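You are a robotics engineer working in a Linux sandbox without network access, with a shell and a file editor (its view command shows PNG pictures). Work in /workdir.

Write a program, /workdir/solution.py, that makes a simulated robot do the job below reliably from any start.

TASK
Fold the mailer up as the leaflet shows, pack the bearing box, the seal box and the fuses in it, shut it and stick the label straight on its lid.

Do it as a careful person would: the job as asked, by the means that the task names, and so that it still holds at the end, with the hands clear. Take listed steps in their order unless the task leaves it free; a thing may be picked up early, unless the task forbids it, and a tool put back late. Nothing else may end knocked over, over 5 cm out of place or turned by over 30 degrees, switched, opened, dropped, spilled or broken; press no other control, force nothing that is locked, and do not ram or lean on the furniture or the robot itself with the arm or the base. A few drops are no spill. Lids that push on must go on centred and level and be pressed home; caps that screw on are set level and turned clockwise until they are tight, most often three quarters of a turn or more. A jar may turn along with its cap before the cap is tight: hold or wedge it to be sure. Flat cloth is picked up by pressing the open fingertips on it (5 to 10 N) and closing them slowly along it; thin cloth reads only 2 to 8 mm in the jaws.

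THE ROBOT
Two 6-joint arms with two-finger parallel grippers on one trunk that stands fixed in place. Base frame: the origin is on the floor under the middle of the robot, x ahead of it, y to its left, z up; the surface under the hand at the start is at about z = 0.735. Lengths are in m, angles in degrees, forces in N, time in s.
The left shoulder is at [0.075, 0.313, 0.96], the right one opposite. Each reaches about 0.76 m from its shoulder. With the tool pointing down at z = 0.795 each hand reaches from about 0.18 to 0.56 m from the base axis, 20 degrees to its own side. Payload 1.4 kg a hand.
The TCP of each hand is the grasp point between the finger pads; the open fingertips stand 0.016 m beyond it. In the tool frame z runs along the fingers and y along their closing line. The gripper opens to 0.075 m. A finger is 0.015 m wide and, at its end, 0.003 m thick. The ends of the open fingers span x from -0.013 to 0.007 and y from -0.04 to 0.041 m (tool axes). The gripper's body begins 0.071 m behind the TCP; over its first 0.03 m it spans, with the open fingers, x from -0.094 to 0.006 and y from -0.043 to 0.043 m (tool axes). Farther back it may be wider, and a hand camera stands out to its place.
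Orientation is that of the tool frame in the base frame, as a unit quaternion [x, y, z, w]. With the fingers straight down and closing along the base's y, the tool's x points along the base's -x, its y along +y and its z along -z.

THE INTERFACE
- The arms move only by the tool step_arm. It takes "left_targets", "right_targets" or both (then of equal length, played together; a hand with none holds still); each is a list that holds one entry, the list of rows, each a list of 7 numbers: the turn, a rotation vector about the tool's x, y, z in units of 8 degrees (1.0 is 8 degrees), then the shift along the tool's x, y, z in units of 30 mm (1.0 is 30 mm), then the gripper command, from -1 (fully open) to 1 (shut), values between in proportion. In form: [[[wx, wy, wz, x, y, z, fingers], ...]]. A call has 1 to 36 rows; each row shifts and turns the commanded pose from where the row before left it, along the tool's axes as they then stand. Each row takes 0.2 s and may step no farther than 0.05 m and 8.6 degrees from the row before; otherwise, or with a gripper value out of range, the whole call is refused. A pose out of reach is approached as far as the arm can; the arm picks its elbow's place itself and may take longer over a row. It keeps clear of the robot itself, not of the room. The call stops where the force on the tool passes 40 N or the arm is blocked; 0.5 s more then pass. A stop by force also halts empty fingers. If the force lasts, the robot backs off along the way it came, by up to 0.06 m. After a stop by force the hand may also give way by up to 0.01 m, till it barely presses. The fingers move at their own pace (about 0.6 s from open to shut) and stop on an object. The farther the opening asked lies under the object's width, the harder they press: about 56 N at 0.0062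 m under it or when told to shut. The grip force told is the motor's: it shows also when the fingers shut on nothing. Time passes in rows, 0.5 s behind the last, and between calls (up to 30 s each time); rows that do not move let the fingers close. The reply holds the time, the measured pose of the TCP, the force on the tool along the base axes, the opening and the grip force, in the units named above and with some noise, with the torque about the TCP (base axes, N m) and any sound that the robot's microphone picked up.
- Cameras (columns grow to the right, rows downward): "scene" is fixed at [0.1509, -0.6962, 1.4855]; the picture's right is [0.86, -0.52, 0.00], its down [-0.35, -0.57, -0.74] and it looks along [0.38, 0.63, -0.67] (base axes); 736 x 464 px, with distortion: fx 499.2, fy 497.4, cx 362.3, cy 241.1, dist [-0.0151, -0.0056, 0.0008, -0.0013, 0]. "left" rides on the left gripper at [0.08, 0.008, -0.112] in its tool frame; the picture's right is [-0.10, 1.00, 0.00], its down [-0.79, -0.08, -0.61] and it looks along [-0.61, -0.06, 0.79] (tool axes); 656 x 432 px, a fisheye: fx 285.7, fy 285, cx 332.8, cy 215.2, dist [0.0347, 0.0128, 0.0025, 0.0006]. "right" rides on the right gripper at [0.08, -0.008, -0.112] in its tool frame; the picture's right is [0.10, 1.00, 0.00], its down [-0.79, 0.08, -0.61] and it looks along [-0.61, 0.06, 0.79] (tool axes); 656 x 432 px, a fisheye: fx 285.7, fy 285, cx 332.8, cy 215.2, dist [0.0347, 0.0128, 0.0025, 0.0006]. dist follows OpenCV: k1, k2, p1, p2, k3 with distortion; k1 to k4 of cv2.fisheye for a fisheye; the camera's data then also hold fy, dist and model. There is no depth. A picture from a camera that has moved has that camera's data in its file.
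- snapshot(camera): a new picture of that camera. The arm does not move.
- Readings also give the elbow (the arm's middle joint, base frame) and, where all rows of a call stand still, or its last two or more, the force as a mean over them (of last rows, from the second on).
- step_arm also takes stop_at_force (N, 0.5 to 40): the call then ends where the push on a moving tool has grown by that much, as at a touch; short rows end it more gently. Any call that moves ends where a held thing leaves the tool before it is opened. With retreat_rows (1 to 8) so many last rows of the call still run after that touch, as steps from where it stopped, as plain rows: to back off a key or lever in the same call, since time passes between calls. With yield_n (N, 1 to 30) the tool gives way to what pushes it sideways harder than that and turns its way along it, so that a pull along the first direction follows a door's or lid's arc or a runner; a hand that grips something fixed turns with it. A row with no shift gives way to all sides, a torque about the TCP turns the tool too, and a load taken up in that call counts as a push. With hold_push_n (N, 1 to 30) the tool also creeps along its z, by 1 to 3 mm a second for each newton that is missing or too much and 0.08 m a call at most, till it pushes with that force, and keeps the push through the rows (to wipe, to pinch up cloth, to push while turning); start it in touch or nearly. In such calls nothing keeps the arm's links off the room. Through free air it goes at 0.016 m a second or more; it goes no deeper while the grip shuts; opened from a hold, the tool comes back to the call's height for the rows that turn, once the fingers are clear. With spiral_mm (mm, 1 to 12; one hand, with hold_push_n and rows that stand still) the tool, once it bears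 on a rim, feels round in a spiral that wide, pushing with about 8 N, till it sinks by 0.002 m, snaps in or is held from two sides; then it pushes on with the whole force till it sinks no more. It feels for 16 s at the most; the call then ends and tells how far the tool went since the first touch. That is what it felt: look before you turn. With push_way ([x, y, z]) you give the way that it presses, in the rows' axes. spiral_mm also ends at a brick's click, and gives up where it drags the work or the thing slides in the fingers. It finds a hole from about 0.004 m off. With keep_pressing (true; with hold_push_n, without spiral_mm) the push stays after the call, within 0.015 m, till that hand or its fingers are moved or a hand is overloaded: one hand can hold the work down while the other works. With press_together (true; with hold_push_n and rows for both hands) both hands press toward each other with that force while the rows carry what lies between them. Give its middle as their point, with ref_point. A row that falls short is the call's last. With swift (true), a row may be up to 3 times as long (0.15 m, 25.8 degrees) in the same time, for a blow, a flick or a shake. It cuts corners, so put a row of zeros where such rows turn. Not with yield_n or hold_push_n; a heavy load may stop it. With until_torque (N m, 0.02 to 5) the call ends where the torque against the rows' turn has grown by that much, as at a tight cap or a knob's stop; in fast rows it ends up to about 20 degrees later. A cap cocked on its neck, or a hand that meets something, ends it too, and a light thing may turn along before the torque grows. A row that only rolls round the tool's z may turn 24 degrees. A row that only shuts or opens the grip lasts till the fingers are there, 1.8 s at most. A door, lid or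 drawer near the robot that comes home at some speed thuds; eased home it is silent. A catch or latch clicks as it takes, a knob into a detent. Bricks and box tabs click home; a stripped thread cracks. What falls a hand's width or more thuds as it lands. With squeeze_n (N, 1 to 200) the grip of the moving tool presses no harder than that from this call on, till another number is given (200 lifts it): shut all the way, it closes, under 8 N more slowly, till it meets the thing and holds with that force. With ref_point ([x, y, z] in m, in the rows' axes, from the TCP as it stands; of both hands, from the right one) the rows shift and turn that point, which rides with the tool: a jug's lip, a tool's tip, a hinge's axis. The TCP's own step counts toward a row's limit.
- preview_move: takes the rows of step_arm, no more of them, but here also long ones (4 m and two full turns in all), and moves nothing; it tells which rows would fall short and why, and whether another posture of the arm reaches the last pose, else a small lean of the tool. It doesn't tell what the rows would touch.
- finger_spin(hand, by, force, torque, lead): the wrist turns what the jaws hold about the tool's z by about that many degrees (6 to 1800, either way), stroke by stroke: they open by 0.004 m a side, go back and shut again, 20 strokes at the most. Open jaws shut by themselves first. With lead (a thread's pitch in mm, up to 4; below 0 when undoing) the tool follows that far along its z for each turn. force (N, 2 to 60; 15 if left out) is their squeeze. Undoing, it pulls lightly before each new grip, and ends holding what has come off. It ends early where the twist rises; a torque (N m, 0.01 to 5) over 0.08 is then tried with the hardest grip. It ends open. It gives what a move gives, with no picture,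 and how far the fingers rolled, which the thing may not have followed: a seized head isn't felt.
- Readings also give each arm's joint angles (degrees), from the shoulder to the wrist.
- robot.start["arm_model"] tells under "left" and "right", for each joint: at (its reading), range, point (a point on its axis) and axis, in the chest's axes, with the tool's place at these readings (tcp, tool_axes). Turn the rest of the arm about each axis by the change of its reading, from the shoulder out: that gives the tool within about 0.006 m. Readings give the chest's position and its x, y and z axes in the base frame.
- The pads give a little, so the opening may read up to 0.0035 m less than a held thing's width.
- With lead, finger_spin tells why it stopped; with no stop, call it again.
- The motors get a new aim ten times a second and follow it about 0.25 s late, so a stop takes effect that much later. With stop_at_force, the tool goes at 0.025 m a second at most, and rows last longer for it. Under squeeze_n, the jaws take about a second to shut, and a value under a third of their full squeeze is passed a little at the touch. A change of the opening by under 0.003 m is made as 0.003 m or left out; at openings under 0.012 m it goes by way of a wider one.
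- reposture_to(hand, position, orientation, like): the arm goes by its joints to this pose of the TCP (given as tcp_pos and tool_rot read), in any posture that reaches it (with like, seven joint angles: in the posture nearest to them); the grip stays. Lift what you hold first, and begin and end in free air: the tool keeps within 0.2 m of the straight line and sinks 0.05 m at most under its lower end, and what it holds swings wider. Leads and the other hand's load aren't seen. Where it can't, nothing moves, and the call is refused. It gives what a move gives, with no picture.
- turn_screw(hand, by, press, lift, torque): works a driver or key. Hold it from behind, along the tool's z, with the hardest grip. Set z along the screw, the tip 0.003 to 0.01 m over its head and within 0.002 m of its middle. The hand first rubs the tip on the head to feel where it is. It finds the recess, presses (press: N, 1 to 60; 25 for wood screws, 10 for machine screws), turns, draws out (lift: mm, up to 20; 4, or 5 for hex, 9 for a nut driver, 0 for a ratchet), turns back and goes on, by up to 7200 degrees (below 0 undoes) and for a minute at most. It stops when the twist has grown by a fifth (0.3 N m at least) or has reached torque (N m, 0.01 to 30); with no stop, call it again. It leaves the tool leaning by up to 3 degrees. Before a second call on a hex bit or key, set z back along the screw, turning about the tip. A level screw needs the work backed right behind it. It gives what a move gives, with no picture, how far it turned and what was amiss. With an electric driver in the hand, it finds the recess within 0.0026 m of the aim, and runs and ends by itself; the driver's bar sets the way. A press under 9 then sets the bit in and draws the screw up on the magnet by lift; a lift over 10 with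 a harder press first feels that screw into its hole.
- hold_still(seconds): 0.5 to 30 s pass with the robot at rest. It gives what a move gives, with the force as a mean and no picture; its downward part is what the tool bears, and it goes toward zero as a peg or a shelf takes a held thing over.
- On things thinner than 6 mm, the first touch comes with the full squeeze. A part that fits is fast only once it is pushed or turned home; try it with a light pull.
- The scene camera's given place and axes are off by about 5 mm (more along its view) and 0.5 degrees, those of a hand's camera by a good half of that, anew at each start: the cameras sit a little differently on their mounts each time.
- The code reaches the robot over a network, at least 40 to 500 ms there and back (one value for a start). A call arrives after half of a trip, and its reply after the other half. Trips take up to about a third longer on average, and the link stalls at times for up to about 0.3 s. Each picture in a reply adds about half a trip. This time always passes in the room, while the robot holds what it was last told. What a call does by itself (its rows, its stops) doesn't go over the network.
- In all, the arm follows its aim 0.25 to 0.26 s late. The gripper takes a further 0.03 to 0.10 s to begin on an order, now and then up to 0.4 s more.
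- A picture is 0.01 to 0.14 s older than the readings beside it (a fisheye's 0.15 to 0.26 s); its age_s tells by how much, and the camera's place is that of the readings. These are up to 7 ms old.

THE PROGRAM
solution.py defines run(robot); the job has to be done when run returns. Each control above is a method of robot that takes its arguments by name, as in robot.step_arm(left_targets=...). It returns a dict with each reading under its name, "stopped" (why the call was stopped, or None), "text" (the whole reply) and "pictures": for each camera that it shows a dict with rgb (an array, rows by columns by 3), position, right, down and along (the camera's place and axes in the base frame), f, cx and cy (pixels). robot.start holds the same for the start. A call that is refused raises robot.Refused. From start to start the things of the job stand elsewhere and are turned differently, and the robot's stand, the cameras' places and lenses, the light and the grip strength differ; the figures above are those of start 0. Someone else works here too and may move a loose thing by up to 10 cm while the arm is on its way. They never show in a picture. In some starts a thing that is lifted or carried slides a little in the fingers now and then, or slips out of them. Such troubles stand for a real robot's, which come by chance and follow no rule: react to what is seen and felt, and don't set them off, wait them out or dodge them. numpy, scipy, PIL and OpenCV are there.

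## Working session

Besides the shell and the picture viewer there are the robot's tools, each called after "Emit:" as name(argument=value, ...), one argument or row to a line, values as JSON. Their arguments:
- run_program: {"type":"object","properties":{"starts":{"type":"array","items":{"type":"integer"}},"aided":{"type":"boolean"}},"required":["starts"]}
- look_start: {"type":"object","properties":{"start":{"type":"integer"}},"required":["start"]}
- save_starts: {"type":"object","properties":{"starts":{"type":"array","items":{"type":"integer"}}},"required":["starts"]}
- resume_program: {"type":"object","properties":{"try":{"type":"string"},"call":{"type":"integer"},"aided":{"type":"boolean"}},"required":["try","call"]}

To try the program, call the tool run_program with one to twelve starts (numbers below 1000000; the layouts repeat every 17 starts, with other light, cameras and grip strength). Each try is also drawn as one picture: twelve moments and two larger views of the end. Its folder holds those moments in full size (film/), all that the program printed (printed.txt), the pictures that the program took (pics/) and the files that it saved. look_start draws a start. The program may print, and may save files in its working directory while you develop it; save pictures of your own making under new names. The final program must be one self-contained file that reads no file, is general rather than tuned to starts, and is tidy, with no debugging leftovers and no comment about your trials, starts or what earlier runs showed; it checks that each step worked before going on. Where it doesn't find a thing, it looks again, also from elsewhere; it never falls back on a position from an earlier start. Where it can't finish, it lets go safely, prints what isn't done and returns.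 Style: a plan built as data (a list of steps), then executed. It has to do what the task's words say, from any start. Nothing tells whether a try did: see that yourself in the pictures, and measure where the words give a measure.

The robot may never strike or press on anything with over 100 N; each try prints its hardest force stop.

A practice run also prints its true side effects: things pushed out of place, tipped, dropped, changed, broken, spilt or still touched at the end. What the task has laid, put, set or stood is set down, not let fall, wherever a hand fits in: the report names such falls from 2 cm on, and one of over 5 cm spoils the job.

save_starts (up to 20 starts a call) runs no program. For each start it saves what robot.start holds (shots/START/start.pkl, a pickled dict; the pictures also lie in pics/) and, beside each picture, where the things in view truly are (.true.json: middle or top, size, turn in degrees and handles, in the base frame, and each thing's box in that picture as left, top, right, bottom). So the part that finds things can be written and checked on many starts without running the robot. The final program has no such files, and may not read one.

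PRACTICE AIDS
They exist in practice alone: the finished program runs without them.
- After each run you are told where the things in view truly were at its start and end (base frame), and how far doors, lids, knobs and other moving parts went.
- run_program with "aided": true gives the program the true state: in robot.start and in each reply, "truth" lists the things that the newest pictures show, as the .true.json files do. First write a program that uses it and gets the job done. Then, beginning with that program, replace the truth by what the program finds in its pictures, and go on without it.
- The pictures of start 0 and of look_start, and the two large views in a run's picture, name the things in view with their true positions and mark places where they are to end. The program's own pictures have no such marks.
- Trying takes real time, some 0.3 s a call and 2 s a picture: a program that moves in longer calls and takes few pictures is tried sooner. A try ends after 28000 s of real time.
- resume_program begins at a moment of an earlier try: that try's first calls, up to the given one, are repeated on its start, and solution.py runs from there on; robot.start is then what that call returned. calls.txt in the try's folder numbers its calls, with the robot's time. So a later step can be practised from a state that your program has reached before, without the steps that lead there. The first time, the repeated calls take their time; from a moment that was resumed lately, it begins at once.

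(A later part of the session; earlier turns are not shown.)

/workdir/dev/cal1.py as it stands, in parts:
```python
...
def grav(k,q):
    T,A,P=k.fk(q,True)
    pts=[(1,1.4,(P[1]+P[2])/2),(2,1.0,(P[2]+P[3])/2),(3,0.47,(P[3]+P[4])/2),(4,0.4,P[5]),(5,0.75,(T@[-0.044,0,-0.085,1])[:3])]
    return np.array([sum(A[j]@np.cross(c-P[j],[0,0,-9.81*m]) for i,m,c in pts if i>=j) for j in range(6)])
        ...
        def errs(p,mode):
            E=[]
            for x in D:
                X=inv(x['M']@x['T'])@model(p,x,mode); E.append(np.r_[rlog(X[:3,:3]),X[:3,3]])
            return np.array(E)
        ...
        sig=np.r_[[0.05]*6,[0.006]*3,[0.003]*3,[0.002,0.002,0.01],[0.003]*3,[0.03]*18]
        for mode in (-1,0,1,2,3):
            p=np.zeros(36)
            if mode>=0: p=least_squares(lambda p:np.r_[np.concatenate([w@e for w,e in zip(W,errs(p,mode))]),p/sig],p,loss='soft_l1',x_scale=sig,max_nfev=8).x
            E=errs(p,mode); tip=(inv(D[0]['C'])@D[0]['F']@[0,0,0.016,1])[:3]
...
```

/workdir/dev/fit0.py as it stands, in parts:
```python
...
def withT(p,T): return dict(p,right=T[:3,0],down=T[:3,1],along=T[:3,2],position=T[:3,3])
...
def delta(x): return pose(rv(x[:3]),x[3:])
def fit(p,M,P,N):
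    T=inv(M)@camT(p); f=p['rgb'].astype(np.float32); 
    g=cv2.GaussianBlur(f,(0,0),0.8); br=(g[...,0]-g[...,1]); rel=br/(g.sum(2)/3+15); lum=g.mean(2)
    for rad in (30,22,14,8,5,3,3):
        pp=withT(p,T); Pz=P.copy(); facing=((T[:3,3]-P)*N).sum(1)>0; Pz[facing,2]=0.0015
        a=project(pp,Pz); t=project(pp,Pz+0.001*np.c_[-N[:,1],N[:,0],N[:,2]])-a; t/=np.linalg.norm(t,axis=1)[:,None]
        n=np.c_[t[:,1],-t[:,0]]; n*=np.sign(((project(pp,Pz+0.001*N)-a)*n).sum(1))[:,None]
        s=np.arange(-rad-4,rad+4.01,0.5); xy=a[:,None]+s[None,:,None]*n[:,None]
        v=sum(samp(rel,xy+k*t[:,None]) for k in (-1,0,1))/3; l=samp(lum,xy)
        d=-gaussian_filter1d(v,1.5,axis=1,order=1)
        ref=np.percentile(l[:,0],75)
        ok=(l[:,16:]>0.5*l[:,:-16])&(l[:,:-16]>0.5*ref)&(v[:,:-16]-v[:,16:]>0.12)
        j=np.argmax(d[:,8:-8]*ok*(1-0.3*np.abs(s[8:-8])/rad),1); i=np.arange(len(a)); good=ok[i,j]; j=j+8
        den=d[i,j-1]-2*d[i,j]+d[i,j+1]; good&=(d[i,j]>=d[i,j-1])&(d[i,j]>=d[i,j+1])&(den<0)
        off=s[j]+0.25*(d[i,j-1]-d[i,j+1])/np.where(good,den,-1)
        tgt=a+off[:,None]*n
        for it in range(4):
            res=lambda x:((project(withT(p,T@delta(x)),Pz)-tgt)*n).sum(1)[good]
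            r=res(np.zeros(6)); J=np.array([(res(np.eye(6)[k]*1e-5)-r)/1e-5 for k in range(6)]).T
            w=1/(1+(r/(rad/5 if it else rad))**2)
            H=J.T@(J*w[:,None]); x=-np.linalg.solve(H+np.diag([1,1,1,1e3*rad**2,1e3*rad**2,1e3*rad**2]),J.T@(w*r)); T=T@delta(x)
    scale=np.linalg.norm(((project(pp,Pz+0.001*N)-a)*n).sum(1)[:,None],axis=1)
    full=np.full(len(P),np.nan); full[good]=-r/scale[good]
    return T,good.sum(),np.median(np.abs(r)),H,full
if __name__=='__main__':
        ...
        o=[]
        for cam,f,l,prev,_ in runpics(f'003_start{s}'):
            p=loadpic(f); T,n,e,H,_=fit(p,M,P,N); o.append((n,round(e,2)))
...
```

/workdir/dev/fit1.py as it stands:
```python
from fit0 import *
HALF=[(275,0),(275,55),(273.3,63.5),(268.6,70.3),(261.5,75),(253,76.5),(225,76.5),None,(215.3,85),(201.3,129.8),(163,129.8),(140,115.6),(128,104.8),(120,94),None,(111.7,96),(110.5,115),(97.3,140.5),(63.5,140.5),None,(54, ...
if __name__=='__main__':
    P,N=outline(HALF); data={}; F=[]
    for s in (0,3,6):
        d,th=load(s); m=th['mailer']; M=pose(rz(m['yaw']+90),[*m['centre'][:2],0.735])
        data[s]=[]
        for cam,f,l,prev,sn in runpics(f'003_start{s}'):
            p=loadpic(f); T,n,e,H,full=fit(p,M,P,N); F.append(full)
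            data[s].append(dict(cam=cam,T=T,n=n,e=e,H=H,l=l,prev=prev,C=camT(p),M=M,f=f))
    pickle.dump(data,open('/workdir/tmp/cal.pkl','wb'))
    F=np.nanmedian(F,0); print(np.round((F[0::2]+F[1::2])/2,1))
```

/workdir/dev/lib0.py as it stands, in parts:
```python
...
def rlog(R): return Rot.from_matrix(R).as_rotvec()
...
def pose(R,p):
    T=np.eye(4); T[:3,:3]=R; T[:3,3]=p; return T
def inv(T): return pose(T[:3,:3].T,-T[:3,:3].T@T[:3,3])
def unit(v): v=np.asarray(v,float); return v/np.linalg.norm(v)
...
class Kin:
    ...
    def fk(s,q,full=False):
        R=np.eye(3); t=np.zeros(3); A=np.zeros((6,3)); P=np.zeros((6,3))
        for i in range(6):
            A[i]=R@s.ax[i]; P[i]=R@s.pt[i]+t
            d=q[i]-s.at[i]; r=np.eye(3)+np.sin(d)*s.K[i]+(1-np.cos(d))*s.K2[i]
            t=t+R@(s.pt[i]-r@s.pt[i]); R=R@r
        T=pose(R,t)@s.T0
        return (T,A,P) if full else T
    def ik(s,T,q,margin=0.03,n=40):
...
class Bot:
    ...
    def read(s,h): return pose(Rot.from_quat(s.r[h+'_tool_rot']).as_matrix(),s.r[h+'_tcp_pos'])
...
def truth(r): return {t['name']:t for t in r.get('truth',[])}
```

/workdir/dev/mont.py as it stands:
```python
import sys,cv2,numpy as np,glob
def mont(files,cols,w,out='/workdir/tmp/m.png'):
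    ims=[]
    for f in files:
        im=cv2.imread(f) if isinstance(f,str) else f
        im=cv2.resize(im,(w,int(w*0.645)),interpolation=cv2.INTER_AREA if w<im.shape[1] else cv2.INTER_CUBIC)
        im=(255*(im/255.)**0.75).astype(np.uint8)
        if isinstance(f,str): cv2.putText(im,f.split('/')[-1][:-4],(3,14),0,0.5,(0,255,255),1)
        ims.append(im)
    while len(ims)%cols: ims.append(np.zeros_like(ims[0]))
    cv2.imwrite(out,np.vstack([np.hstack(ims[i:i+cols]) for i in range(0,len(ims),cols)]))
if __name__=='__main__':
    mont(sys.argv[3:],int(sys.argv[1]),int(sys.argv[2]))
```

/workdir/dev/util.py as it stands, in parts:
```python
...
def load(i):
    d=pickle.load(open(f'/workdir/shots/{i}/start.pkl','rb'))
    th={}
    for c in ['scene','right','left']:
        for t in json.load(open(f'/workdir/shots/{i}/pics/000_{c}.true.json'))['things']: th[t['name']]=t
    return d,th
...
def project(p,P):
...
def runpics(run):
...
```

```bash
cd /workdir/dev && python3 - <<'EOF'
s=open('cal1.py').read()
s=s.replace("if mode>=0: p=least_squares(lambda p:np.r_[np.concatenate([w@e for w,e in zip(W,errs(p,mode))]),p/sig],p,loss='soft_l1',x_scale=sig,max_nfev=8).x",
"""f=lambda p:np.array([w@e for w,e in zip(W,errs(p,mode))])
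            for it in range(3 if mode>=0 else 0):
                r=f(p); J=np.stack([(f(p+1e-5*np.eye(36)[i])-r)/1e-5 for i in range(36)],-1); x=np.zeros(36)
                for _ in range(8):
                    n=np.linalg.norm(r+J@x,axis=1); w=1/(1+(n/(2*np.median(n)))**2)
                    x=-np.linalg.solve(np.einsum('n,nij,nik->jk',w,J,J)+np.diag(1/sig**2),np.einsum('n,nij,ni->j',w,J,r)+p/sig**2)
                p=p+x
            print('chi',np.median(np.linalg.norm(f(p),axis=1)).round(1),end=' ')""").replace("(-1,0,1,2,3)","(0,1,2,3)")
open('cal1.py','w').write(s)
EOF
python3 cal1.py
```

```text
chi 5.1 0 right 0 rot [0.21 0.24 0.2 ] tip [1.   1.81 0.54] med 1.53
chi 3.3 0 right 1 rot [0.16 0.24 0.15] tip [0.84 1.43 0.57] med 1.01
chi 3.3 0 right 2 rot [0.16 0.25 0.15] tip [0.72 1.37 0.57] med 1.08
chi 2.1 0 right 3 rot [0.15 0.24 0.12] tip [0.74 1.33 0.52] med 0.8
  off [-0.64 -0.63  0.34 -2.78 -1.72  2.33] cam [-0.2   0.09  0.13] [-0.25  0.43  2.2 ] base [-0.45 -0.68  0.06] [ 2.09 -8.01 -3.68]
  flex [ 0.    0.08  0.03  0.23  0.29 -0.01] play [ 0.   -0.23  0.12  0.14  0.07 -0.19] dir [-0.13 -0.03 -0.02 -0.01 -0.02 -0.01]
chi 4.6 0 left 0 rot [0.26 0.24 0.2 ] tip [0.84 1.47 0.86] med 1.36
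chi 3.7 0 left 1 rot [0.16 0.19 0.14] tip [0.72 1.12 0.77] med 1.12
chi 3.4 0 left 2 rot [0.16 0.2  0.14] tip [0.74 1.07 0.79] med 1.05
chi 2.6 0 left 3 rot [0.16 0.17 0.1 ] tip [0.51 1.15 0.79] med 0.82
  off [-2.56 -0.01 -0.01  2.35 -0.77  0.78] cam [-0.23  0.43  0.23] [ 2.01 -1.77 -1.51] base [ 0.32 -0.77 -2.15] [13.49  6.39 -3.72]
  flex [0.   0.05 0.09 0.34 0.36 0.  ] play [ 0.   -0.   -0.01  0.15  0.06  0.01] dir [-0.1  -0.03 -0.02  0.01 -0.02 -0.04]
chi 6.1 3 right 0 rot [1.24 0.81 1.46] tip [5.63 5.31 4.62] med 1.94
chi 4.9 3 right 1 rot [1.26 0.83 1.49] tip [5.56 5.27 4.7 ] med 1.9
chi 5.0 3 right 2 rot [1.25 0.83 1.49] tip [5.61 5.3  4.69] med 1.85
chi 4.1 3 right 3 rot [1.24 0.83 1.51] tip [5.62 5.26 4.66] med 1.5
  off [-3.76 -0.53  0.09  6.57  0.68 -5.25] cam [-0.22 -0.   -0.04] [ 0.85 -1.35  2.43] base [-0.47 -0.88  3.81] [ 22.3   -3.89 -10.6 ]
  flex [ 0.    0.09  0.06  0.56  0.4  -0.02] play [ 0.   -0.19  0.03  0.01  0.1  -0.31] dir [-0.16 -0.07 -0.02 -0.03  0.02  0.02]
chi 5.7 3 left 0 rot [0.21 0.28 0.2 ] tip [0.97 2.01 0.76] med 2.11
chi 4.5 3 left 1 rot [0.21 0.28 0.15] tip [0.87 1.7  0.7 ] med 1.7
chi 4.1 3 left 2 rot [0.21 0.29 0.15] tip [0.88 1.67 0.69] med 1.63
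chi 3.0 3 left 3 rot [0.18 0.26 0.12] tip [0.82 1.22 0.66] med 1.16
  off [-2.42 -0.23 -0.05  3.25  1.23  3.45] cam [-0.12  0.25  0.2 ] [-2.34  0.42 -3.96] base [ 0.28 -0.77 -2.28] [13.5   3.55 -6.65]
  flex [ 0.    0.06  0.05  0.29  0.2  -0.04] play [ 0.   -0.08 -0.02  0.14  0.08 -0.73] dir [-0.14 -0.04 -0.07 -0.03 -0.06 -0.02]
chi 5.6 6 right 0 rot [0.25 0.27 0.2 ] tip [1.07 1.8  0.56] med 1.82
chi 3.9 6 right 1 rot [0.2  0.25 0.16] tip [0.99 1.59 0.66] med 1.5
chi 3.5 6 right 2 rot [0.18 0.26 0.15] tip [0.92 1.58 0.69] med 1.47
chi 2.6 6 right 3 rot [0.2  0.27 0.11] tip [0.84 1.15 0.61] med 0.94
  off [-0.1  -0.92  0.58 -1.93  2.2   0.77] cam [-0.34  0.09  0.14] [-1.   -2.04 -0.35] base [-0.12 -0.55  0.52] [ 2.16  2.92 -2.59]
  flex [0.   0.08 0.03 0.24 0.15 0.04] play [ 0.   -0.33  0.21  0.16  0.09  0.77] dir [-0.15 -0.02 -0.01  0.01 -0.02  0.01]
chi 4.3 6 left 0 rot [0.17 0.13 0.15] tip [0.97 1.48 0.89] med 1.6
chi 3.8 6 left 1 rot [0.15 0.12 0.12] tip [0.94 1.42 0.85] med 1.42
chi 3.6 6 left 2 rot [0.15 0.13 0.12] tip [0.89 1.38 0.84] med 1.31
chi 2.2 6 left 3 rot [0.16 0.09 0.09] tip [0.48 1.02 0.77] med 0.89
  off [-0.34  0.72 -0.81 -1.68  0.23  0.99] cam [-0.43  0.03 -0.07] [ 2.28  1.09 -2.13] base [ 0.37 -0.83 -0.36] [ 3.22  6.05 -2.2 ]
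  flex [0.   0.   0.13 0.24 0.13 0.05] play [ 0.    0.26 -0.29 -0.14  0.07  1.09] dir [-0.13 -0.01 -0.01 -0.   -0.02 -0.03]
```

```bash
cd /workdir/dev && sed -i 's/    return T,good.sum(),np.median(np.abs(r)),H,full/    fit.last=(Pz[good],N[good],tgt[good],n[good],r)\n    return T,good.sum(),np.median(np.abs(r)),H,full/' fit0.py && sed -i 's/M=M,f=f))/M=M,f=f,obs=fit.last,pic={k:v for k,v in p.items() if k!="rgb"}))/; s/; print(np.round((F.*$//' fit1.py && python3 fit1.py 2>/dev/null && cat > cal2.py <<'EOF'
from fit0 import *
np.set_printoptions(precision=2,suppress=True,linewidth=170)
data=pickle.load(open('/workdir/tmp/cal.pkl','rb'))
exec(open('cal1.py').read().split('for s in data')[0].split("rb'))\n")[1])
# globals: warp(6) flex(6) play(6) dir(6); per start: mailer(3); per arm: off(6) cam(6) base(6); per image: dq(6)
NG=24; items=[]; idx=NG; sig=[0.01,0.01,0.1,0.1,0.001,0.3]+[0.01]*6+[0.003]*12; names=[]
for s in data:
    d,th=load(s); im=idx; idx+=3; sig+=[0.0006,0.0006,0.006]
    for h in ('right','left'):
        k=Kin(d,h); ia=idx; idx+=18; sig+=[0.05]*6+[0.006]*3+[0.003]*3+[float(sys.argv[1])]*6; names.append((s,h,im,ia))
        for x in data[s]:
            if x['cam']!=h or x['e']>0.45 or x['n']<85: continue
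            x['q']=np.radians(x['l'][h+'_joint angles'])[Kin.J]; x['dir']=np.sign(x['q']-np.radians(x['prev'][h+'_joint angles'])[Kin.J])
            x['g']=grav(k,x['q']); x['X']=inv(k.fk(x['q']))@x['C']
            items.append((k,x,np.r_[0:NG,im:im+3,ia:ia+18]))
sig=np.array(sig); p=np.zeros(idx); loc=np.zeros((len(items),6))
def res(k,x,v):
    w,flex,play,dr,m,off,cam,base,dq=np.split(v,[6,12,18,24,27,33,39,45])
    P,N,tgt,n,_=x['obs']; Q=P+N*w[4]; Q[:,0]*=1+w[0]+w[2]*P[:,0]; Q[:,1]*=1+w[1]+w[3]*P[:,0]
    S=pose(np.eye(3),k.pt[0])
    C=S@delta(base)@inv(S)@k.fk(x['q']+off+dq+flex*x['g']+play*np.tanh(x['g']/0.05)+dr*x['dir'])@x['X']@delta(cam)
    T=inv(x['M']@delta([0,0,m[2],m[0],m[1],0]))@C
    return (((project(withT(x['pic'],T),Q)-tgt)*n).sum(1)+w[5])/0.6
for it in range(5):
    H=np.diag(1/sig**2); g=p/sig**2; back=[]; rs=[]
    for j,(k,x,ii) in enumerate(items):
        v=np.r_[p[ii],loc[j]]; r=res(k,x,v); J=np.stack([(res(k,x,v+1e-6*e)-r)/1e-6 for e in np.eye(len(v))],1)
        w=1/(1+(x['obs'][4]/0.6)**2); h=J.T@(J*w[:,None]); b=J.T@(w*r); rs.append(np.median(abs(r))*0.6)
        pr=1/np.radians(0.1)**2
        hl=np.linalg.inv(h[-6:,-6:]+pr*np.eye(6)); bl=b[-6:]+pr*loc[j]; c=h[:-6,-6:]
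        H[np.ix_(ii,ii)]+=h[:-6,:-6]-c@hl@c.T; g[ii]+=b[:-6]-c@hl@bl; back.append((hl,bl,c))
    dx=-np.linalg.solve(H,g); p+=dx
    for j,(hl,bl,c) in enumerate(back): loc[j]-=hl@(bl+c.T@dx[items[j][2]])
print(np.median(rs),'local',np.degrees(loc.std(0)))
print('warp',p[:2]*100,p[2:4],p[4]*1e3,p[5]); print('flex',np.degrees(p[6:12]).round(3),'play',np.degrees(p[12:18]),'dir',np.degrees(p[18:24]))
for s,h,im,ia in names: print(s,h,'m',p[im:im+3]*[1e3,1e3,57.3],'off',np.degrees(p[ia:ia+6]),'cam',np.degrees(p[ia+6:ia+9]),p[ia+9:ia+12]*1e3,'base',np.degrees(p[ia+12:ia+15]),p[ia+15:ia+18]*1e3)
print(list(p[:6]))
EOF
python3 cal2.py 1e-6 & python3 cal2.py 0.005 > ../tmp/o2; wait; cat ../tmp/o2
```

```text
0.10999712675323403 local [0.09 0.13 0.1  0.08 0.11 0.12]
warp [0.73 1.41] [-0.   -0.01] -0.07373384757274001 0.19105193220825087
flex [ 0.    0.02  0.12  0.19 -0.26  0.02] play [ 0.    0.   -0.02  0.09  0.09  0.04] dir [-0.13 -0.01  0.02  0.   -0.01 -0.01]
0 right m [1.8 9.5 1.8] off [ 1.   -0.55  0.11 -3.04 -1.29  1.93] cam [-0.17  0.03  0.12] [-0.1   1.6  -1.73] base [-0. -0.  0.] [-0. -0.  0.]
0 left m [1.8 9.5 1.8] off [-2.45  0.36 -0.79  2.56 -0.33  0.38] cam [-0.24  0.51  0.31] [ 1.74 -1.44 -4.03] base [ 0. -0.  0.] [ 0.  0. -0.]
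3 right m [-18.14  -1.75  -1.17] off [-0.85  0.96 -1.82  6.48  1.36 -5.07] cam [-0.15 -0.02  0.  ] [ 0.98 -3.18  3.22] base [-0. -0. -0.] [ 0.  0. -0.]
3 left m [-18.14  -1.75  -1.17] off [ 1.22  0.36 -0.99  2.9   1.8   3.5 ] cam [-0.05  0.26  0.21] [-2.29  0.58 -4.72] base [ 0. -0. -0.] [ 0. -0. -0.]
6 right m [ 6.06 -1.94 -0.1 ] off [ 0.46 -0.9   0.02 -1.92  2.28  0.87] cam [-0.32  0.05  0.08] [-0.97 -1.78 -2.55] base [-0. -0.  0.] [-0.  0.  0.]
6 left m [ 6.06 -1.94 -0.1 ] off [ 0.44  0.03 -0.96 -1.65  0.85  0.91] cam [-0.43  0.09 -0.05] [ 2.27  0.94 -3.6 ] base [ 0. -0. -0.] [-0. -0.  0.]
[np.float64(0.007316700698239432), np.float64(0.014055550889804444), np.float64(-0.0019407786011151062), np.float64(-0.009150469733955264), np.float64(-7.373384757274001e-05), np.float64(0.19105193220825087)]
0.10003886460458396 local [0.05 0.05 0.04 0.05 0.04 0.05]
warp [0.87 1.49] [ 0.   -0.01] 0.008520464229612702 0.11226192167651754
flex [0.   0.04 0.   0.29 0.26 0.  ] play [ 0.    0.   -0.    0.09  0.07  0.  ] dir [-0.12 -0.02  0.   -0.01 -0.02 -0.02]
0 right m [-0.01  0.07  0.34] off [-0.16  0.15 -0.03 -2.71 -1.73  2.36] cam [-0.18  0.1   0.13] [-0.25 -0.    0.88] base [-0.26 -0.84 -0.  ] [-9.28 -5.64  0.95]
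0 left m [-0.01  0.07  0.34] off [-0.67  0.18 -0.09  2.66 -0.89  0.82] cam [-0.24  0.42  0.24] [ 2.   -1.79 -3.28] base [ 0.32 -0.73  0.01] [ 9.74  0.68 -0.94]
3 right m [-0.54  0.09 -0.15] off [ 0.03  0.62 -0.49  6.95  0.62 -5.13] cam [-0.21  0.04 -0.05] [ 0.74 -1.68  0.76] base [-0.21 -1.3   0.  ] [25.24  4.51 -6.87]
3 left m [-0.54  0.09 -0.15] off [ 0.01  0.17 -0.15  3.27  1.17  3.46] cam [-0.08  0.25  0.22] [-2.28  0.85 -5.88] base [ 0.13 -0.88 -0.  ] [12.43 -0.64 -3.65]
6 right m [ 0.18 -0.03  0.02] off [ 0.46 -0.11  0.49 -2.03  2.12  0.76] cam [-0.33  0.04  0.1 ] [-0.98 -2.03 -2.14] base [ 0.02 -0.79  0.  ] [-5.28  3.48  1.38]
6 left m [ 0.18 -0.03  0.02] off [ 0.13  0.31 -0.34 -1.7   0.06  1.14] cam [-0.42  0.04 -0.07] [ 2.36  0.61 -3.55] base [ 0.31 -0.99 -0.  ] [-6.18  2.22 -0.08]
[np.float64(0.00866199889684703), np.float64(0.014942902060648168), np.float64(0.0025530338813008037), np.float64(-0.005850494786978022), np.float64(8.520464229612703e-06), np.float64(0.11226192167651754)]
```

```bash
cd /workdir/dev && python3 - <<'EOF'
from fit0 import *
from scipy.signal import find_peaks
im=cv2.imread('../tmp/tex.png').astype(float).mean(2)
for name,pr,o in (('u',im[:,420:540].mean(1),290),('v',im[690:760].mean(0),230),('vear',im[890:980].mean(0),230),('vwing',im[230:330].mean(0),230)):
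    d=gaussian_filter1d(pr,4,order=2); pk,_=find_peaks(d,height=0.06)
    print(name,[round(float(o-0.4*(i+0.5*(d[i-1]-d[i+1])/(d[i-1]-2*d[i]+d[i+1]))),1) for i in pk])
from collections import defaultdict
acc=defaultdict(list)
for s in range(17):
    d,th=load(s)
    if s in (0,3,6):
        for x in runpics(f'003_start{s}'): th.update(truth(x[4]))
    for a,b in (('left inner wall','right inner wall'),('left wall top','right wall top'),('left outer wall','right outer wall'),('front wall','back wall'),('front wall','lid'),('front wall','tuck flap'),('left lid wing','right lid wing'),('left front ear','right front ear')):
        if 'mailer '+a in th and 'mailer '+b in th:
            acc[a,b].append([np.linalg.norm(np.subtract(th['mailer '+a][k],th['mailer '+b][k]))*1000 for k in ('pivot','centre')])
for k,v in acc.items(): print(k,len(v),np.round(np.mean(v,0),1))
th={}
for x in runpics('003_start0'): th.update(truth(x[4]))
for n,t in th.items():
    if 'size' in t: print(t)
EOF
```

```text
u [276.9, 222.7, 113.8, 56.6, -55.7, -115.4]
v [213.9, 204.9, 197.5, 189.9, 182.1, 174.6, 167.0, 157.7, 148.6, 139.9, 132.9, 125.4, 117.6, 109.8, 92.1, 78.0, 70.2, 62.9, 55.4, -93.0, -148.6, -156.2, -214.3]
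vear [141.7, 88.9, -88.9, -144.3]
vwing [130.9, 119.1, 103.8, 96.2, 81.2, 65.4, 58.0, 50.2, 42.7, 34.9, 19.7, 12.2, 4.8, -10.3, -17.9, -25.6, -80.2, -131.1]
('left inner wall', 'right inner wall') 6 [316.2 373.3]
('left wall top', 'right wall top') 13 [302.7 309.8]
('left outer wall', 'right outer wall') 14 [186.6 244.8]
('front wall', 'back wall') 12 [113.1 170.8]
('front wall', 'lid') 5 [171.  254.7]
('front wall', 'tuck flap') 4 [280.7 334.6]
('left lid wing', 'right lid wing') 5 [164.2 206.3]
('left front ear', 'right front ear') 13 [179.7 229.4]
{'name': 'mailer', 'centre': [0.364, -0.08, 0.736], 'size': [0.186, 0.113, 0.003], 'yaw': -92.0, 'tilt': 0, 'foot_top_z': [0.735, 0.738]}
{'name': 'bearing box', 'centre': [0.63, 0.273, 0.753], 'size': [0.055, 0.055, 0.019], 'yaw': 65.0, 'tilt': 0, 'foot_top_z': [0.744, 0.763]}
{'name': 'mailer inside', 'top': [0.368, -0.08, 0.738], 'size': [0.142, 0.086], 'yaw': -92.0}
{'name': 'fuses', 'centre': [0.493, 0.375, 0.755], 'size': [0.062, 0.03, 0.022], 'yaw': 64.0, 'tilt': 0, 'foot_top_z': [0.744, 0.766]}
{'name': 'label', 'centre': [0.409, -0.417, 0.81], 'size': [0.06, 0.08, 0.0], 'yaw': -79.0, 'tilt': 0, 'foot_top_z': [0.809, 0.811]}
{'name': 'seal box', 'centre': [0.562, 0.324, 0.758], 'size': [0.044, 0.044, 0.028], 'yaw': 54.0, 'tilt': 0, 'foot_top_z': [0.744, 0.772]}
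{'name': 'label feeder', 'centre': [0.451, -0.409, 0.772], 'size': [0.12, 0.118, 0.075], 'yaw': -79.0, 'tilt': 0, 'foot_top_z': [0.735, 0.81]}
{'name': 'spares board', 'centre': [0.562, 0.324, 0.739], 'size': [0.15, 0.26, 0.009], 'yaw': 61.0, 'tilt': 0, 'foot_top_z': [0.735, 0.744]}
```

```bash
cd /workdir/dev && sed -i 's/P,N=outline(HALF); data/P,N=outline(HALF); P[:,0]*=1.0087+0.0025*P[:,0]; P[:,1]*=1.0149-0.006*P[:,0]; data/' fit1.py && sed -i 's/tgt=a+off\[:,None\]\*n/tgt=a+(off[:,None]-0.11)*n/' fit0.py && python3 fit1.py 2>/dev/null && cat > cal3.py <<'EOF'
from fit0 import *
np.set_printoptions(precision=2,suppress=True,linewidth=200)
data=pickle.load(open('/workdir/tmp/cal.pkl','rb'))
exec(open('cal1.py').read().split('for s in data')[0].split("rb'))\n")[1])
G=dict(off=[0.05]*6,cam=[0.005]*3+[0.002]*3,bt=[0.015]*3,br=[0.01]*3,gear=[0.01]*6,link=[0.004]*6,flex=[0.003]*6,sin=[0.005]*6,cos=[0.005]*6,aff=[0.02]*9)
sl={}; n=0
for k_,v in G.items(): sl[k_]=slice(n,n+len(v)); n+=len(v)
FLEX=np.radians([0,0.04,0.04,0.28,0.28,0.28]); PLAY=np.radians([0,0,0,0.09,0.07,0]); DIR=np.radians([-0.13,-0.02,0,-0.01,-0.02,-0.02])
def cam(k,x,p,dq=0):
    q=x['q']; qc=q-np.radians([20,40,80,50,90,0])
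    T,A,P=k.fk(q+dq+p[sl['off']]+(FLEX+p[sl['flex']])*x['g']+PLAY*np.tanh(x['g']/0.05)+DIR*x['dir']+p[sl['gear']]*qc+p[sl['sin']]*np.sin(qc)+p[sl['cos']]*np.cos(qc),True)
    C=T@x['X']@delta(p[sl['cam']]); l=p[sl['link']]
    C[:3,3]+=l[0]*unit(P[2]-P[1])+l[1]*unit(P[3]-P[2])+l[2]*np.cross(A[3],A[4])+l[3]*A[1]+l[4]*np.cross(A[1],[0,0,1])+l[5]*A[4]
    S=pose(np.eye(3),k.pt[0])
    return S@delta(np.r_[p[sl['br']],p[sl['bt']]])@inv(S)@C
def err(k,x,p,dq=0):
    X=inv(x['M']@x['T'])@cam(k,x,p,dq); return np.r_[rlog(X[:3,:3]),X[:3,3]]
lin=[]
for s in data:
    d,th=load(s)
    for h in ('right','left'):
        k=Kin(d,h); D=[x for x in data[s] if x['cam']==h and x['e']<0.45 and x['n']>=85]
        for x in D:
            x['q']=np.radians(x['l'][h+'_joint angles'])[Kin.J]; x['dir']=np.sign(x['q']-np.radians(x['prev'][h+'_joint angles'])[Kin.J])
            x['g']=grav(k,x['q']); x['X']=inv(k.fk(x['q']))@x['C']
        p=np.zeros(n)
        for it in range(3):
            H=0;g=0;c=0
            for x in D:
                r=err(k,x,p); J=np.stack([(err(k,x,p+1e-6*e)-r)/1e-6 for e in np.eye(n)],1); Q=np.stack([(err(k,x,p,1e-6*e)-r)/1e-6 for e in np.eye(6)],1)
                W=np.linalg.inv(0.36*np.linalg.inv(x['H'])+np.radians(0.05)**2*Q@Q.T); r=r-J@p
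                H=H+J.T@W@J; g=g+J.T@W@r; c+=r@W@r
            sig=np.concatenate([np.array(v)*(1 if k_ in ('off','cam','bt','br') else 1e-5) for k_,v in G.items()])
            p=-np.linalg.solve(H+np.diag(sig**-2.),g)
        lin.append((H,g,c,len(D)*6))
print([l[3] for l in lin])
for extra in [(),('br',),('gear',),('link',),('flex',),('sin','cos'),('aff',),('br','gear'),('br','link'),('br','flex'),tuple(G)]:
    sig=np.concatenate([np.array(v)*(1 if k_ in ('off','cam','bt')+extra else 1e-5) for k_,v in G.items()])
    ps=[-np.linalg.solve(H+np.diag(sig**-2.),g) for H,g,c,_ in lin]
    print(extra,[int(l[2]+l[1]@p) for l,p in zip(lin,ps)])
    if len(extra)==1: e=np.array(ps)[:,sl[extra[0]]]*1e3; print('    mean',e.mean(0),'sd',e.std(0))
EOF
python3 cal3.py
```

```text
[210, 216, 204, 210, 210, 216]
() [645, 662, 1399, 675, 421, 687]
('br',) [143, 176, 433, 210, 198, 153]
    mean [  0.7  -18.13   0.06] sd [3.19 3.75 0.22]
('gear',) [523, 640, 1197, 621, 250, 650]
    mean [1.28 1.63 1.39 0.41 5.48 0.08] sd [1.9  3.82 1.98 1.98 2.55 0.3 ]
('link',) [574, 625, 1173, 651, 358, 672]
    mean [ 0.25  0.16  0.53  0.31 -0.32  0.91] sd [0.98 0.93 1.43 0.7  2.24 1.4 ]
('flex',) [540, 652, 1239, 635, 287, 665]
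    mean [ 0.    0.21 -0.05  0.29 -7.12  0.01] sd [0.   0.42 1.16 0.66 3.25 0.01]
('sin', 'cos') [509, 625, 1161, 617, 252, 646]
('aff',) [645, 662, 1399, 675, 421, 687]
    mean [0. 0. 0. 0. 0. 0. 0. 0. 0.] sd [0. 0. 0. 0. 0. 0. 0. 0. 0.]
('br', 'gear') [125, 149, 411, 184, 156, 130]
('br', 'link') [121, 147, 323, 193, 156, 129]
('br', 'flex') [135, 166, 421, 201, 175, 140]
('off', 'cam', 'bt', 'br', 'gear', 'link', 'flex', 'sin', 'cos', 'aff') [109, 135, 266, 175, 142, 121]
```

```bash
cd /workdir/dev && python3 - <<'EOF'
from fit0 import *
np.set_printoptions(precision=2,suppress=True,linewidth=200)
data=pickle.load(open('/workdir/tmp/cal.pkl','rb'))
for s in data:
    d,th=load(s)
    for h in ('right','left'):
        k=Kin(d,h); E=[];S=[];F=[];Fo=[]
        for x in data[s]:
            if x['cam']!=h: continue
            q=np.radians(x['l'][h+'_joint angles'])[Kin.J]; S.append(np.sign(q-np.radians(x['prev'][h+'_joint angles'])[Kin.J]))
            R=pose(Rot.from_quat(x['l'][h+'_tool_rot']).as_matrix(),x['l'][h+'_tcp_pos'])
            E.append(np.degrees(k.ik(R,q)[0]-k.ik(x['l']['cmd'][h],q)[0])); F.append((k.fk(q)-R)[:3,3]*1e3); Fo.append(x['l'][h+'_ft_force'])
        E=np.array(E);S=np.array(S)
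        print(s,h,'lag',np.median(E*S,0),'sd',(E*S).std(0),'mean',E.mean(0),'fk',np.std(F,0),'F',np.std(Fo,0))
EOF
```

```text
0 right lag [-0.15 -0.24 -0.02 -0.2  -0.25 -0.11] sd [0.15 0.25 0.37 0.33 0.15 0.21] mean [-0.02  0.12 -0.14 -0.03 -0.1   0.08] fk [0.25 0.24 0.24] F [1.33 0.68 0.55]
0 left lag [-0.12 -0.41 -0.26 -0.27 -0.26 -0.23] sd [0.16 0.26 0.42 0.39 0.13 0.19] mean [ 0.08  0.19 -0.16  0.18 -0.01 -0.03] fk [0.25 0.22 0.3 ] F [1.17 0.91 0.55]
3 right lag [-0.12 -0.32 -0.16 -0.36 -0.21 -0.17] sd [0.16 0.26 0.36 0.49 0.15 0.21] mean [-0.02  0.17 -0.24  0.19  0.04  0.06] fk [0.22 0.22 0.27] F [1.19 0.92 0.5 ]
3 left lag [-0.06 -0.32 -0.07 -0.34 -0.25 -0.14] sd [0.14 0.55 0.96 0.62 0.15 0.2 ] mean [ 0.04 -0.33  0.51 -0.22 -0.02  0.02] fk [0.25 0.21 0.27] F [1.27 1.36 0.53]
6 right lag [-0.14 -0.33 -0.24 -0.25 -0.33 -0.28] sd [0.12 0.31 0.4  0.35 0.16 0.22] mean [-0.   -0.16  0.12  0.01 -0.05  0.1 ] fk [0.22 0.21 0.28] F [1.27 0.74 0.64]
6 left lag [-0.12 -0.41 -0.12 -0.14 -0.27 -0.18] sd [0.11 0.34 0.55 0.34 0.17 0.13] mean [-0.02  0.17 -0.06  0.05  0.   -0.03] fk [0.25 0.22 0.29] F [0.96 0.78 0.45]
```

```bash
cd /workdir && mkdir -p src && cat > src/a_geom.py <<'EOF'
import cv2
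import numpy as np
from scipy.spatial.transform import Rotation

HANDS = ("left", "right")
SIDE = {"left": 1, "right": -1}
OTHER = {"left": "right", "right": "left"}


# ---------------------------------------------------------------- geometry

def unit(v):
    v = np.asarray(v, float)
    return v / np.linalg.norm(v, axis=-1, keepdims=True)


def rot(vector):
    return cv2.Rodrigues(np.asarray(vector, float))[0]


def rotvec(R):
    return Rotation.from_matrix(R).as_rotvec() if R[0, 0] + R[1, 1] + R[2, 2] < 0 else _small_rotvec(R)


def _small_rotvec(R):
    v = 0.5 * np.array([R[2, 1] - R[1, 2], R[0, 2] - R[2, 0], R[1, 0] - R[0, 1]])
    s = np.sqrt(v @ v)
    return v if s < 1e-9 else v * np.arctan2(s, 0.5 * (R[0, 0] + R[1, 1] + R[2, 2] - 1)) / s


def rot_x(degrees):
    return rot([np.radians(degrees), 0, 0])


def rot_y(degrees):
    return rot([0, np.radians(degrees), 0])


def rot_z(degrees):
    return rot([0, 0, np.radians(degrees)])


def sind(degrees):
    return np.sin(np.radians(degrees))


def cosd(degrees):
    return np.cos(np.radians(degrees))


def pose(R=np.eye(3), p=(0, 0, 0)):
    T = np.eye(4)
    T[:3, :3], T[:3, 3] = R, p
    return T


def shift(x, y, z):
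    return pose(p=(x, y, z))


def nudge(six):
    """A pose from a rotation vector and a shift."""
    return pose(rot(six[:3]), six[3:])


def inverse(T):
    return pose(T[:3, :3].T, -T[:3, :3].T @ T[:3, 3])


def carry(T, points):
    return np.asarray(points, float) @ T[:3, :3].T + T[:3, 3]


def between(A, B, t):
    return pose(A[:3, :3] @ rot(t * rotvec(A[:3, :3].T @ B[:3, :3])), A[:3, 3] + t * (B[:3, 3] - A[:3, 3]))


def apart(A, B):
    """Distance and angle in degrees between two poses."""
    return np.linalg.norm(A[:3, 3] - B[:3, 3]), np.degrees(np.linalg.norm(rotvec(A[:3, :3].T @ B[:3, :3])))


def axes(z, x):
    """The orientation with this z axis and its x axis nearest to the given one."""
    z = unit(z)
    x = unit(x - z * np.dot(x, z))
    return np.column_stack([x, np.cross(z, x), z])


DOWN = np.diag([-1.0, 1.0, -1.0])

EOF
cat > src/b_arm.py <<'EOF'

# ---------------------------------------------------------------- the arms

JOINTS = [0, 1, 3, 4, 5, 6]
TIP = shift(0, 0, 16)
FULL_OPENING = 75.0
LINK_MASSES = np.array([1.4, 1.0, 0.47, 0.4, 0.75])
JOINT_FLEX = np.radians([0, 0.04, 0.0, 0.29, 0.26, 0])
JOINT_PLAY = np.radians([0, 0, 0, 0.09, 0.07, 0])
JOINT_BACKLASH = np.radians([0.13, 0.02, 0, 0.01, 0.02, 0.02])
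JOINT_LAG = np.radians([0.12, 0.33, 0.15, 0.25, 0.26, 0.18])
READY_POSTURE = np.radians([25, 35, 80, 55, 90, 0])
# The errors of an arm: joint offsets, then turn and shift of its camera, then of its base.
ERROR_MEAN = np.r_[np.zeros(12), np.radians([0, -0.9, 0]), 0, 0, 0]
ERROR_SPREAD = np.r_[np.radians([0.6, 0.5, 0.5, 4, 3, 4]), [0.005] * 3, [2.2] * 3,
                     np.radians([0.3, 0.4, 0.1]), 14, 8, 6]


def cross(a, b):
    return a[..., [1, 2, 0]] * b[..., [2, 0, 1]] - a[..., [2, 0, 1]] * b[..., [1, 2, 0]]


class Arm:
    """Kinematics of one arm, as its motors read it and as it truly stands."""

    def __init__(self, start, name):
        model = start["arm_model"][name]
        chest = pose(np.array(start["chest axes"]).T, 1000 * np.array(start["chest position"]))
        self.name = name
        self.at = np.radians(model["at"])[JOINTS]
        self.limits = np.radians(model["range"])[JOINTS]
        self.points = carry(chest, 1000 * np.array(model["point"])[JOINTS])
        self.axes = unit(np.array(model["axis"])[JOINTS] @ chest[:3, :3].T)
        tool = chest @ pose(np.array(model["tool_axes"]).T, 1000 * np.array(model["tcp"]))
        self.tool = pose(Rotation.from_matrix(tool[:3, :3]).as_matrix(), tool[:3, 3]) @ TIP
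        self.errors = ERROR_MEAN.copy()

    def chain(self, q):
        """The fingertip pose, the joint axes and points on them at these joint angles."""
        R, t = np.eye(3), np.zeros(3)
        joint_axes, points = np.empty((6, 3)), np.empty((6, 3))
        for i in range(6):
            joint_axes[i], points[i] = R @ self.axes[i], R @ self.points[i] + t
            R = R @ rot(self.axes[i] * (q[i] - self.at[i]))
            t = points[i] - R @ self.points[i]
        return pose(R, t) @ self.tool, joint_axes, points

    def sag(self, q):
        T, joint_axes, p = self.chain(q)
        centres = np.array([(p[1] + p[2]) / 2, (p[2] + p[3]) / 2, (p[3] + p[4]) / 2, p[5], carry(T, [-44, 0, -101])])
        moments = np.array([LINK_MASSES[max(j - 1, 0):] @ (centres[max(j - 1, 0):] - p[j]) for j in range(6)])
        torque = 0.00981 * (joint_axes[:, 1] * moments[:, 0] - joint_axes[:, 0] * moments[:, 1])
        return JOINT_FLEX * torque + JOINT_PLAY * np.tanh(torque / 0.05)

    def base(self, errors):
        foot = pose(p=self.points[0])
        return foot @ nudge(errors[12:]) @ inverse(foot)

    def true_pose(self, q):
        return self.base(self.errors) @ self.chain(q + self.errors[:6] + self.sag(q))[0]

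    def _solve(self, T, q, low, high, rounds):
        for _ in range(rounds):
            F, joint_axes, points = self.chain(q)
            miss = np.concatenate([T[:3, 3] - F[:3, 3], 200 * rotvec(T[:3, :3] @ F[:3, :3].T)])
            if miss @ miss < 1e-4:
                break
            J = np.hstack([cross(joint_axes, F[:3, 3] - points), 200 * joint_axes]).T
            step = np.linalg.solve(J.T @ J + 30 * np.eye(6), J.T @ miss)
            q = np.clip(q + step * min(1, 0.4 / np.abs(step).max()), low, high)
        return q, np.sqrt(miss @ miss)

    def read_angles(self, T, q):
        """The joint angles at which the motors read this fingertip pose."""
        return self._solve(T, q, -np.pi, np.pi, 8)[0]

    def angles_for(self, T, q, margin=2.5, rounds=25):
        """Joint readings near q that truly put the fingertips at T, and by how much they miss."""
        goal = inverse(self.base(self.errors)) @ T
        low, high = self.limits[:, 0] + np.radians(margin), self.limits[:, 1] - np.radians(margin)
        low[2] = max(low[2], np.radians(18 + margin))
        for _ in range(2):
            extra = self.errors[:6] + self.sag(q)
            q, miss = self._solve(goal, q + extra, low + extra, high + extra, rounds)
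            q = q - extra
        return q, miss

EOF
cat > dev/lab.py <<'EOF'

import pickle, time
np.set_printoptions(precision=1,suppress=True,linewidth=160)
def truth(r): return {t['name']:t for t in r.get('truth',[])}
def E(*v): v=np.array(v,float); return np.r_[np.radians(v[:9]),v[9:12],np.radians(v[12:15]),v[15:]]
CAL={0:dict(right=E(-0.16,0.15,-0.03,-2.71,-1.73,2.36,-0.18,0.1,0.13,-0.25,0,0.88,-0.26,-0.84,0,-9.28,-5.64,0.95),left=E(-0.67,0.18,-0.09,2.66,-0.89,0.82,-0.24,0.42,0.24,2,-1.79,-3.28,0.32,-0.73,0.01,9.74,0.68,-0.94))}
class Lab:
    def __init__(s,robot,n=0):
        s.robot=robot; s.r=robot.start; s.log=[]; s.calls=0
        s.arm={h:Arm(robot.start,h) for h in HANDS}
        for h in HANDS: s.arm[h].errors=CAL[n][h]
        s.cmd={h:s.read(h) for h in HANDS}; s.q={h:s.qm(h) for h in HANDS}
        s.aim={h:s.arm[h].true_pose(s.q[h]) for h in HANDS}
        s.w={h:(s.r[h+'_grip_width']*1000 if s.r[h+'_grip_width']>0.005 else 0) for h in HANDS}
        s.th=truth(s.r); s.frame()
    def frame(s):
        m=s.th['mailer']; s.M=pose(rot_z(m['yaw']+90),[m['centre'][0]*1000,m['centre'][1]*1000,735])
    def read(s,h): return pose(Rotation.from_quat(s.r[h+'_tool_rot']).as_matrix(),1000*np.array(s.r[h+'_tcp_pos']))@TIP
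    def qm(s,h): return s.arm[h].read_angles(s.read(h),np.radians(s.r[h+'_joint angles'])[JOINTS])
    def now(s,h): return inverse(s.M)@s.arm[h].true_pose(s.qm(h))
    def P(s,h): return inverse(s.M)@s.aim[h]
    def move(s,step=25,ang=7,opts={},**ways):
        # ways: hand -> list of (R,p[,w]) in the mailer frame; both hands keep in step
        ways={h:(w if isinstance(w,list) else [w]) for h,w in ways.items()}
        rows={h:[] for h in ways}
        for k in range(max(len(w) for w in ways.values())):
            g={}
            for h,w in ways.items():
                x=w[min(k,len(w)-1)]; g[h]=(s.M@pose(x[0],x[1]),x[2] if len(x)>2 else s.w[h])
            n=int(max([1]+[np.ceil(max(np.array(apart(s.aim[h],g[h][0]))/[step,ang])) for h in g]))
            for h in g:
                for i in range(1,n+1):
                    T=between(s.aim[h],g[h][0],i/n); q,miss=s.arm[h].angles_for(T,s.q[h])
                    if miss>1: print('MISS',h,k,round(miss),np.degrees(q))
                    C=s.arm[h].chain(q)[0]; D=TIP@inverse(s.cmd[h])@C@inverse(TIP); w=s.w[h]+(g[h][1]-s.w[h])*i/n
                    rows[h].append([float(x) for x in np.r_[np.degrees(rotvec(D[:3,:3]))/8,D[:3,3]/30,np.clip(1-2*w/75,-1,1)]]); s.cmd[h]=C; s.q[h]=q
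                s.aim[h],s.w[h]=g[h]
        n=len(next(iter(rows.values())))
        for a in range(0,n,36):
            s.r=s.robot.step_arm(**{h+'_targets':[r[a:a+36]] for h,r in rows.items()},**opts); s.calls+=1
            s.log.append(dict({k:v for k,v in s.r.items() if k!='pictures'},cmd=dict(s.cmd))); s.th.update(truth(s.r))
            for l in s.r['text'].split('\n'):
                if not l.startswith(('time','left_','right_','chest','left joints','right joints')): print('   >>',l)
            if s.r['stopped']: print('STOP',s.r['stopped']); s.save(); raise SystemExit
    def rel(s,h,d,**kw): P=s.P(h); s.move(**{h:(P[:3,:3],P[:3,3]+d)},**kw)
    def grip(s,h,w,**kw): P=s.P(h); s.move(**{h:[(P[:3,:3],P[:3,3],w)]*2},**kw)
    def show(s,tag,*hs,parts=()):
        th=truth(s.r); o=f'[{s.calls}] {tag} '
        for h in hs: o+=f"{h[0]} at{s.now(h)[:3,3]} d{s.now(h)[:3,3]-s.P(h)[:3,3]} F{s.M[:3,:3].T@s.r[h+'_ft_force']} w{s.r[h+'_grip_width']*1000:.1f} "
        o+=s.angles(th); print(' '.join(o.split()))
    def angles(s,th):
        o=' '.join(''.join(w[0] for w in n.split()[1:])+f"={t['now']:.0f}" for n,t in sorted(th.items()) if 'now' in t and abs(t['now'])>0.5)
        if 'mailer' in th:
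            m=th['mailer']; d=carry(inverse(s.M),np.array(m['centre'])*1000); a=m['yaw']+90-np.degrees(np.arctan2(s.M[1,0],s.M[0,0]))
            if np.abs(d-[0,0,1]).max()>0.9 or abs(a)>0.6 or m['tilt']: o+=f" M{d.round()} {a:.0f} t{m['tilt']}"
        return o
    def snap(s,*cs):
        th={}
        for c in cs:
            r=s.robot.snapshot(camera=c); s.calls+=1; th.update(truth(r))
            s.log.append(dict({k:v for k,v in r.items() if k!='pictures'},snap=c))
        s.th.update(th); print(f'[{s.calls}] snap',s.angles(th))
    def wait(s,t): s.r=s.robot.hold_still(seconds=t); s.calls+=1
    def save(s): pickle.dump(s.log,open('log.pkl','wb'))
EOF
cat > dev/e3.py <<'EOF'
def run(robot):
    b=Lab(robot)
    RL=rot_x(-30)@DOWN; RR=rot_y(-25)@rot_x(20)@rot_z(90)@DOWN
    b.move(left=[(RL,[25,200,150],0),(RL,[25,60,60]),(RL,[25,60,12])],right=[(RR,[-100,-80,150],0),(RR,[-128,-55,60]),(RR,[-128,-55,9])])
    b.show('above','left','right')
    for i in range(8):
        b.move(left=(RL,[25,60,9-3*i]),right=(RR,[-128,-55,max(7-2*i,-3)])); b.show(i,'left','right')
    b.snap('scene','left','right')
    for u in (-120,-116,-113,-110,-107):
        b.move(right=(RR,[u,-55,-2]),step=2); b.show(u,'right')
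    b.snap('right')
    for a in (5,10,15,20,30,45,60):
        r=50 if a<15 else 44
        b.move(right=(RR,[-56.5-r*cosd(a),-55,r*sind(a)]),step=2); b.show(a,'right')
    b.snap('scene','left','right')
    b.move(right=(RR,[-125,-55,20]),step=5); b.show('back','right')
    b.wait(10); b.show('later')
    b.snap('right')
    b.save()
EOF
cat > mk.sh <<'EOF'
cd /workdir; cat src/a_geom.py src/b_arm.py dev/lab.py dev/$1.py > solution.py
EOF
sh mk.sh e3
```

```text
(no output)
```

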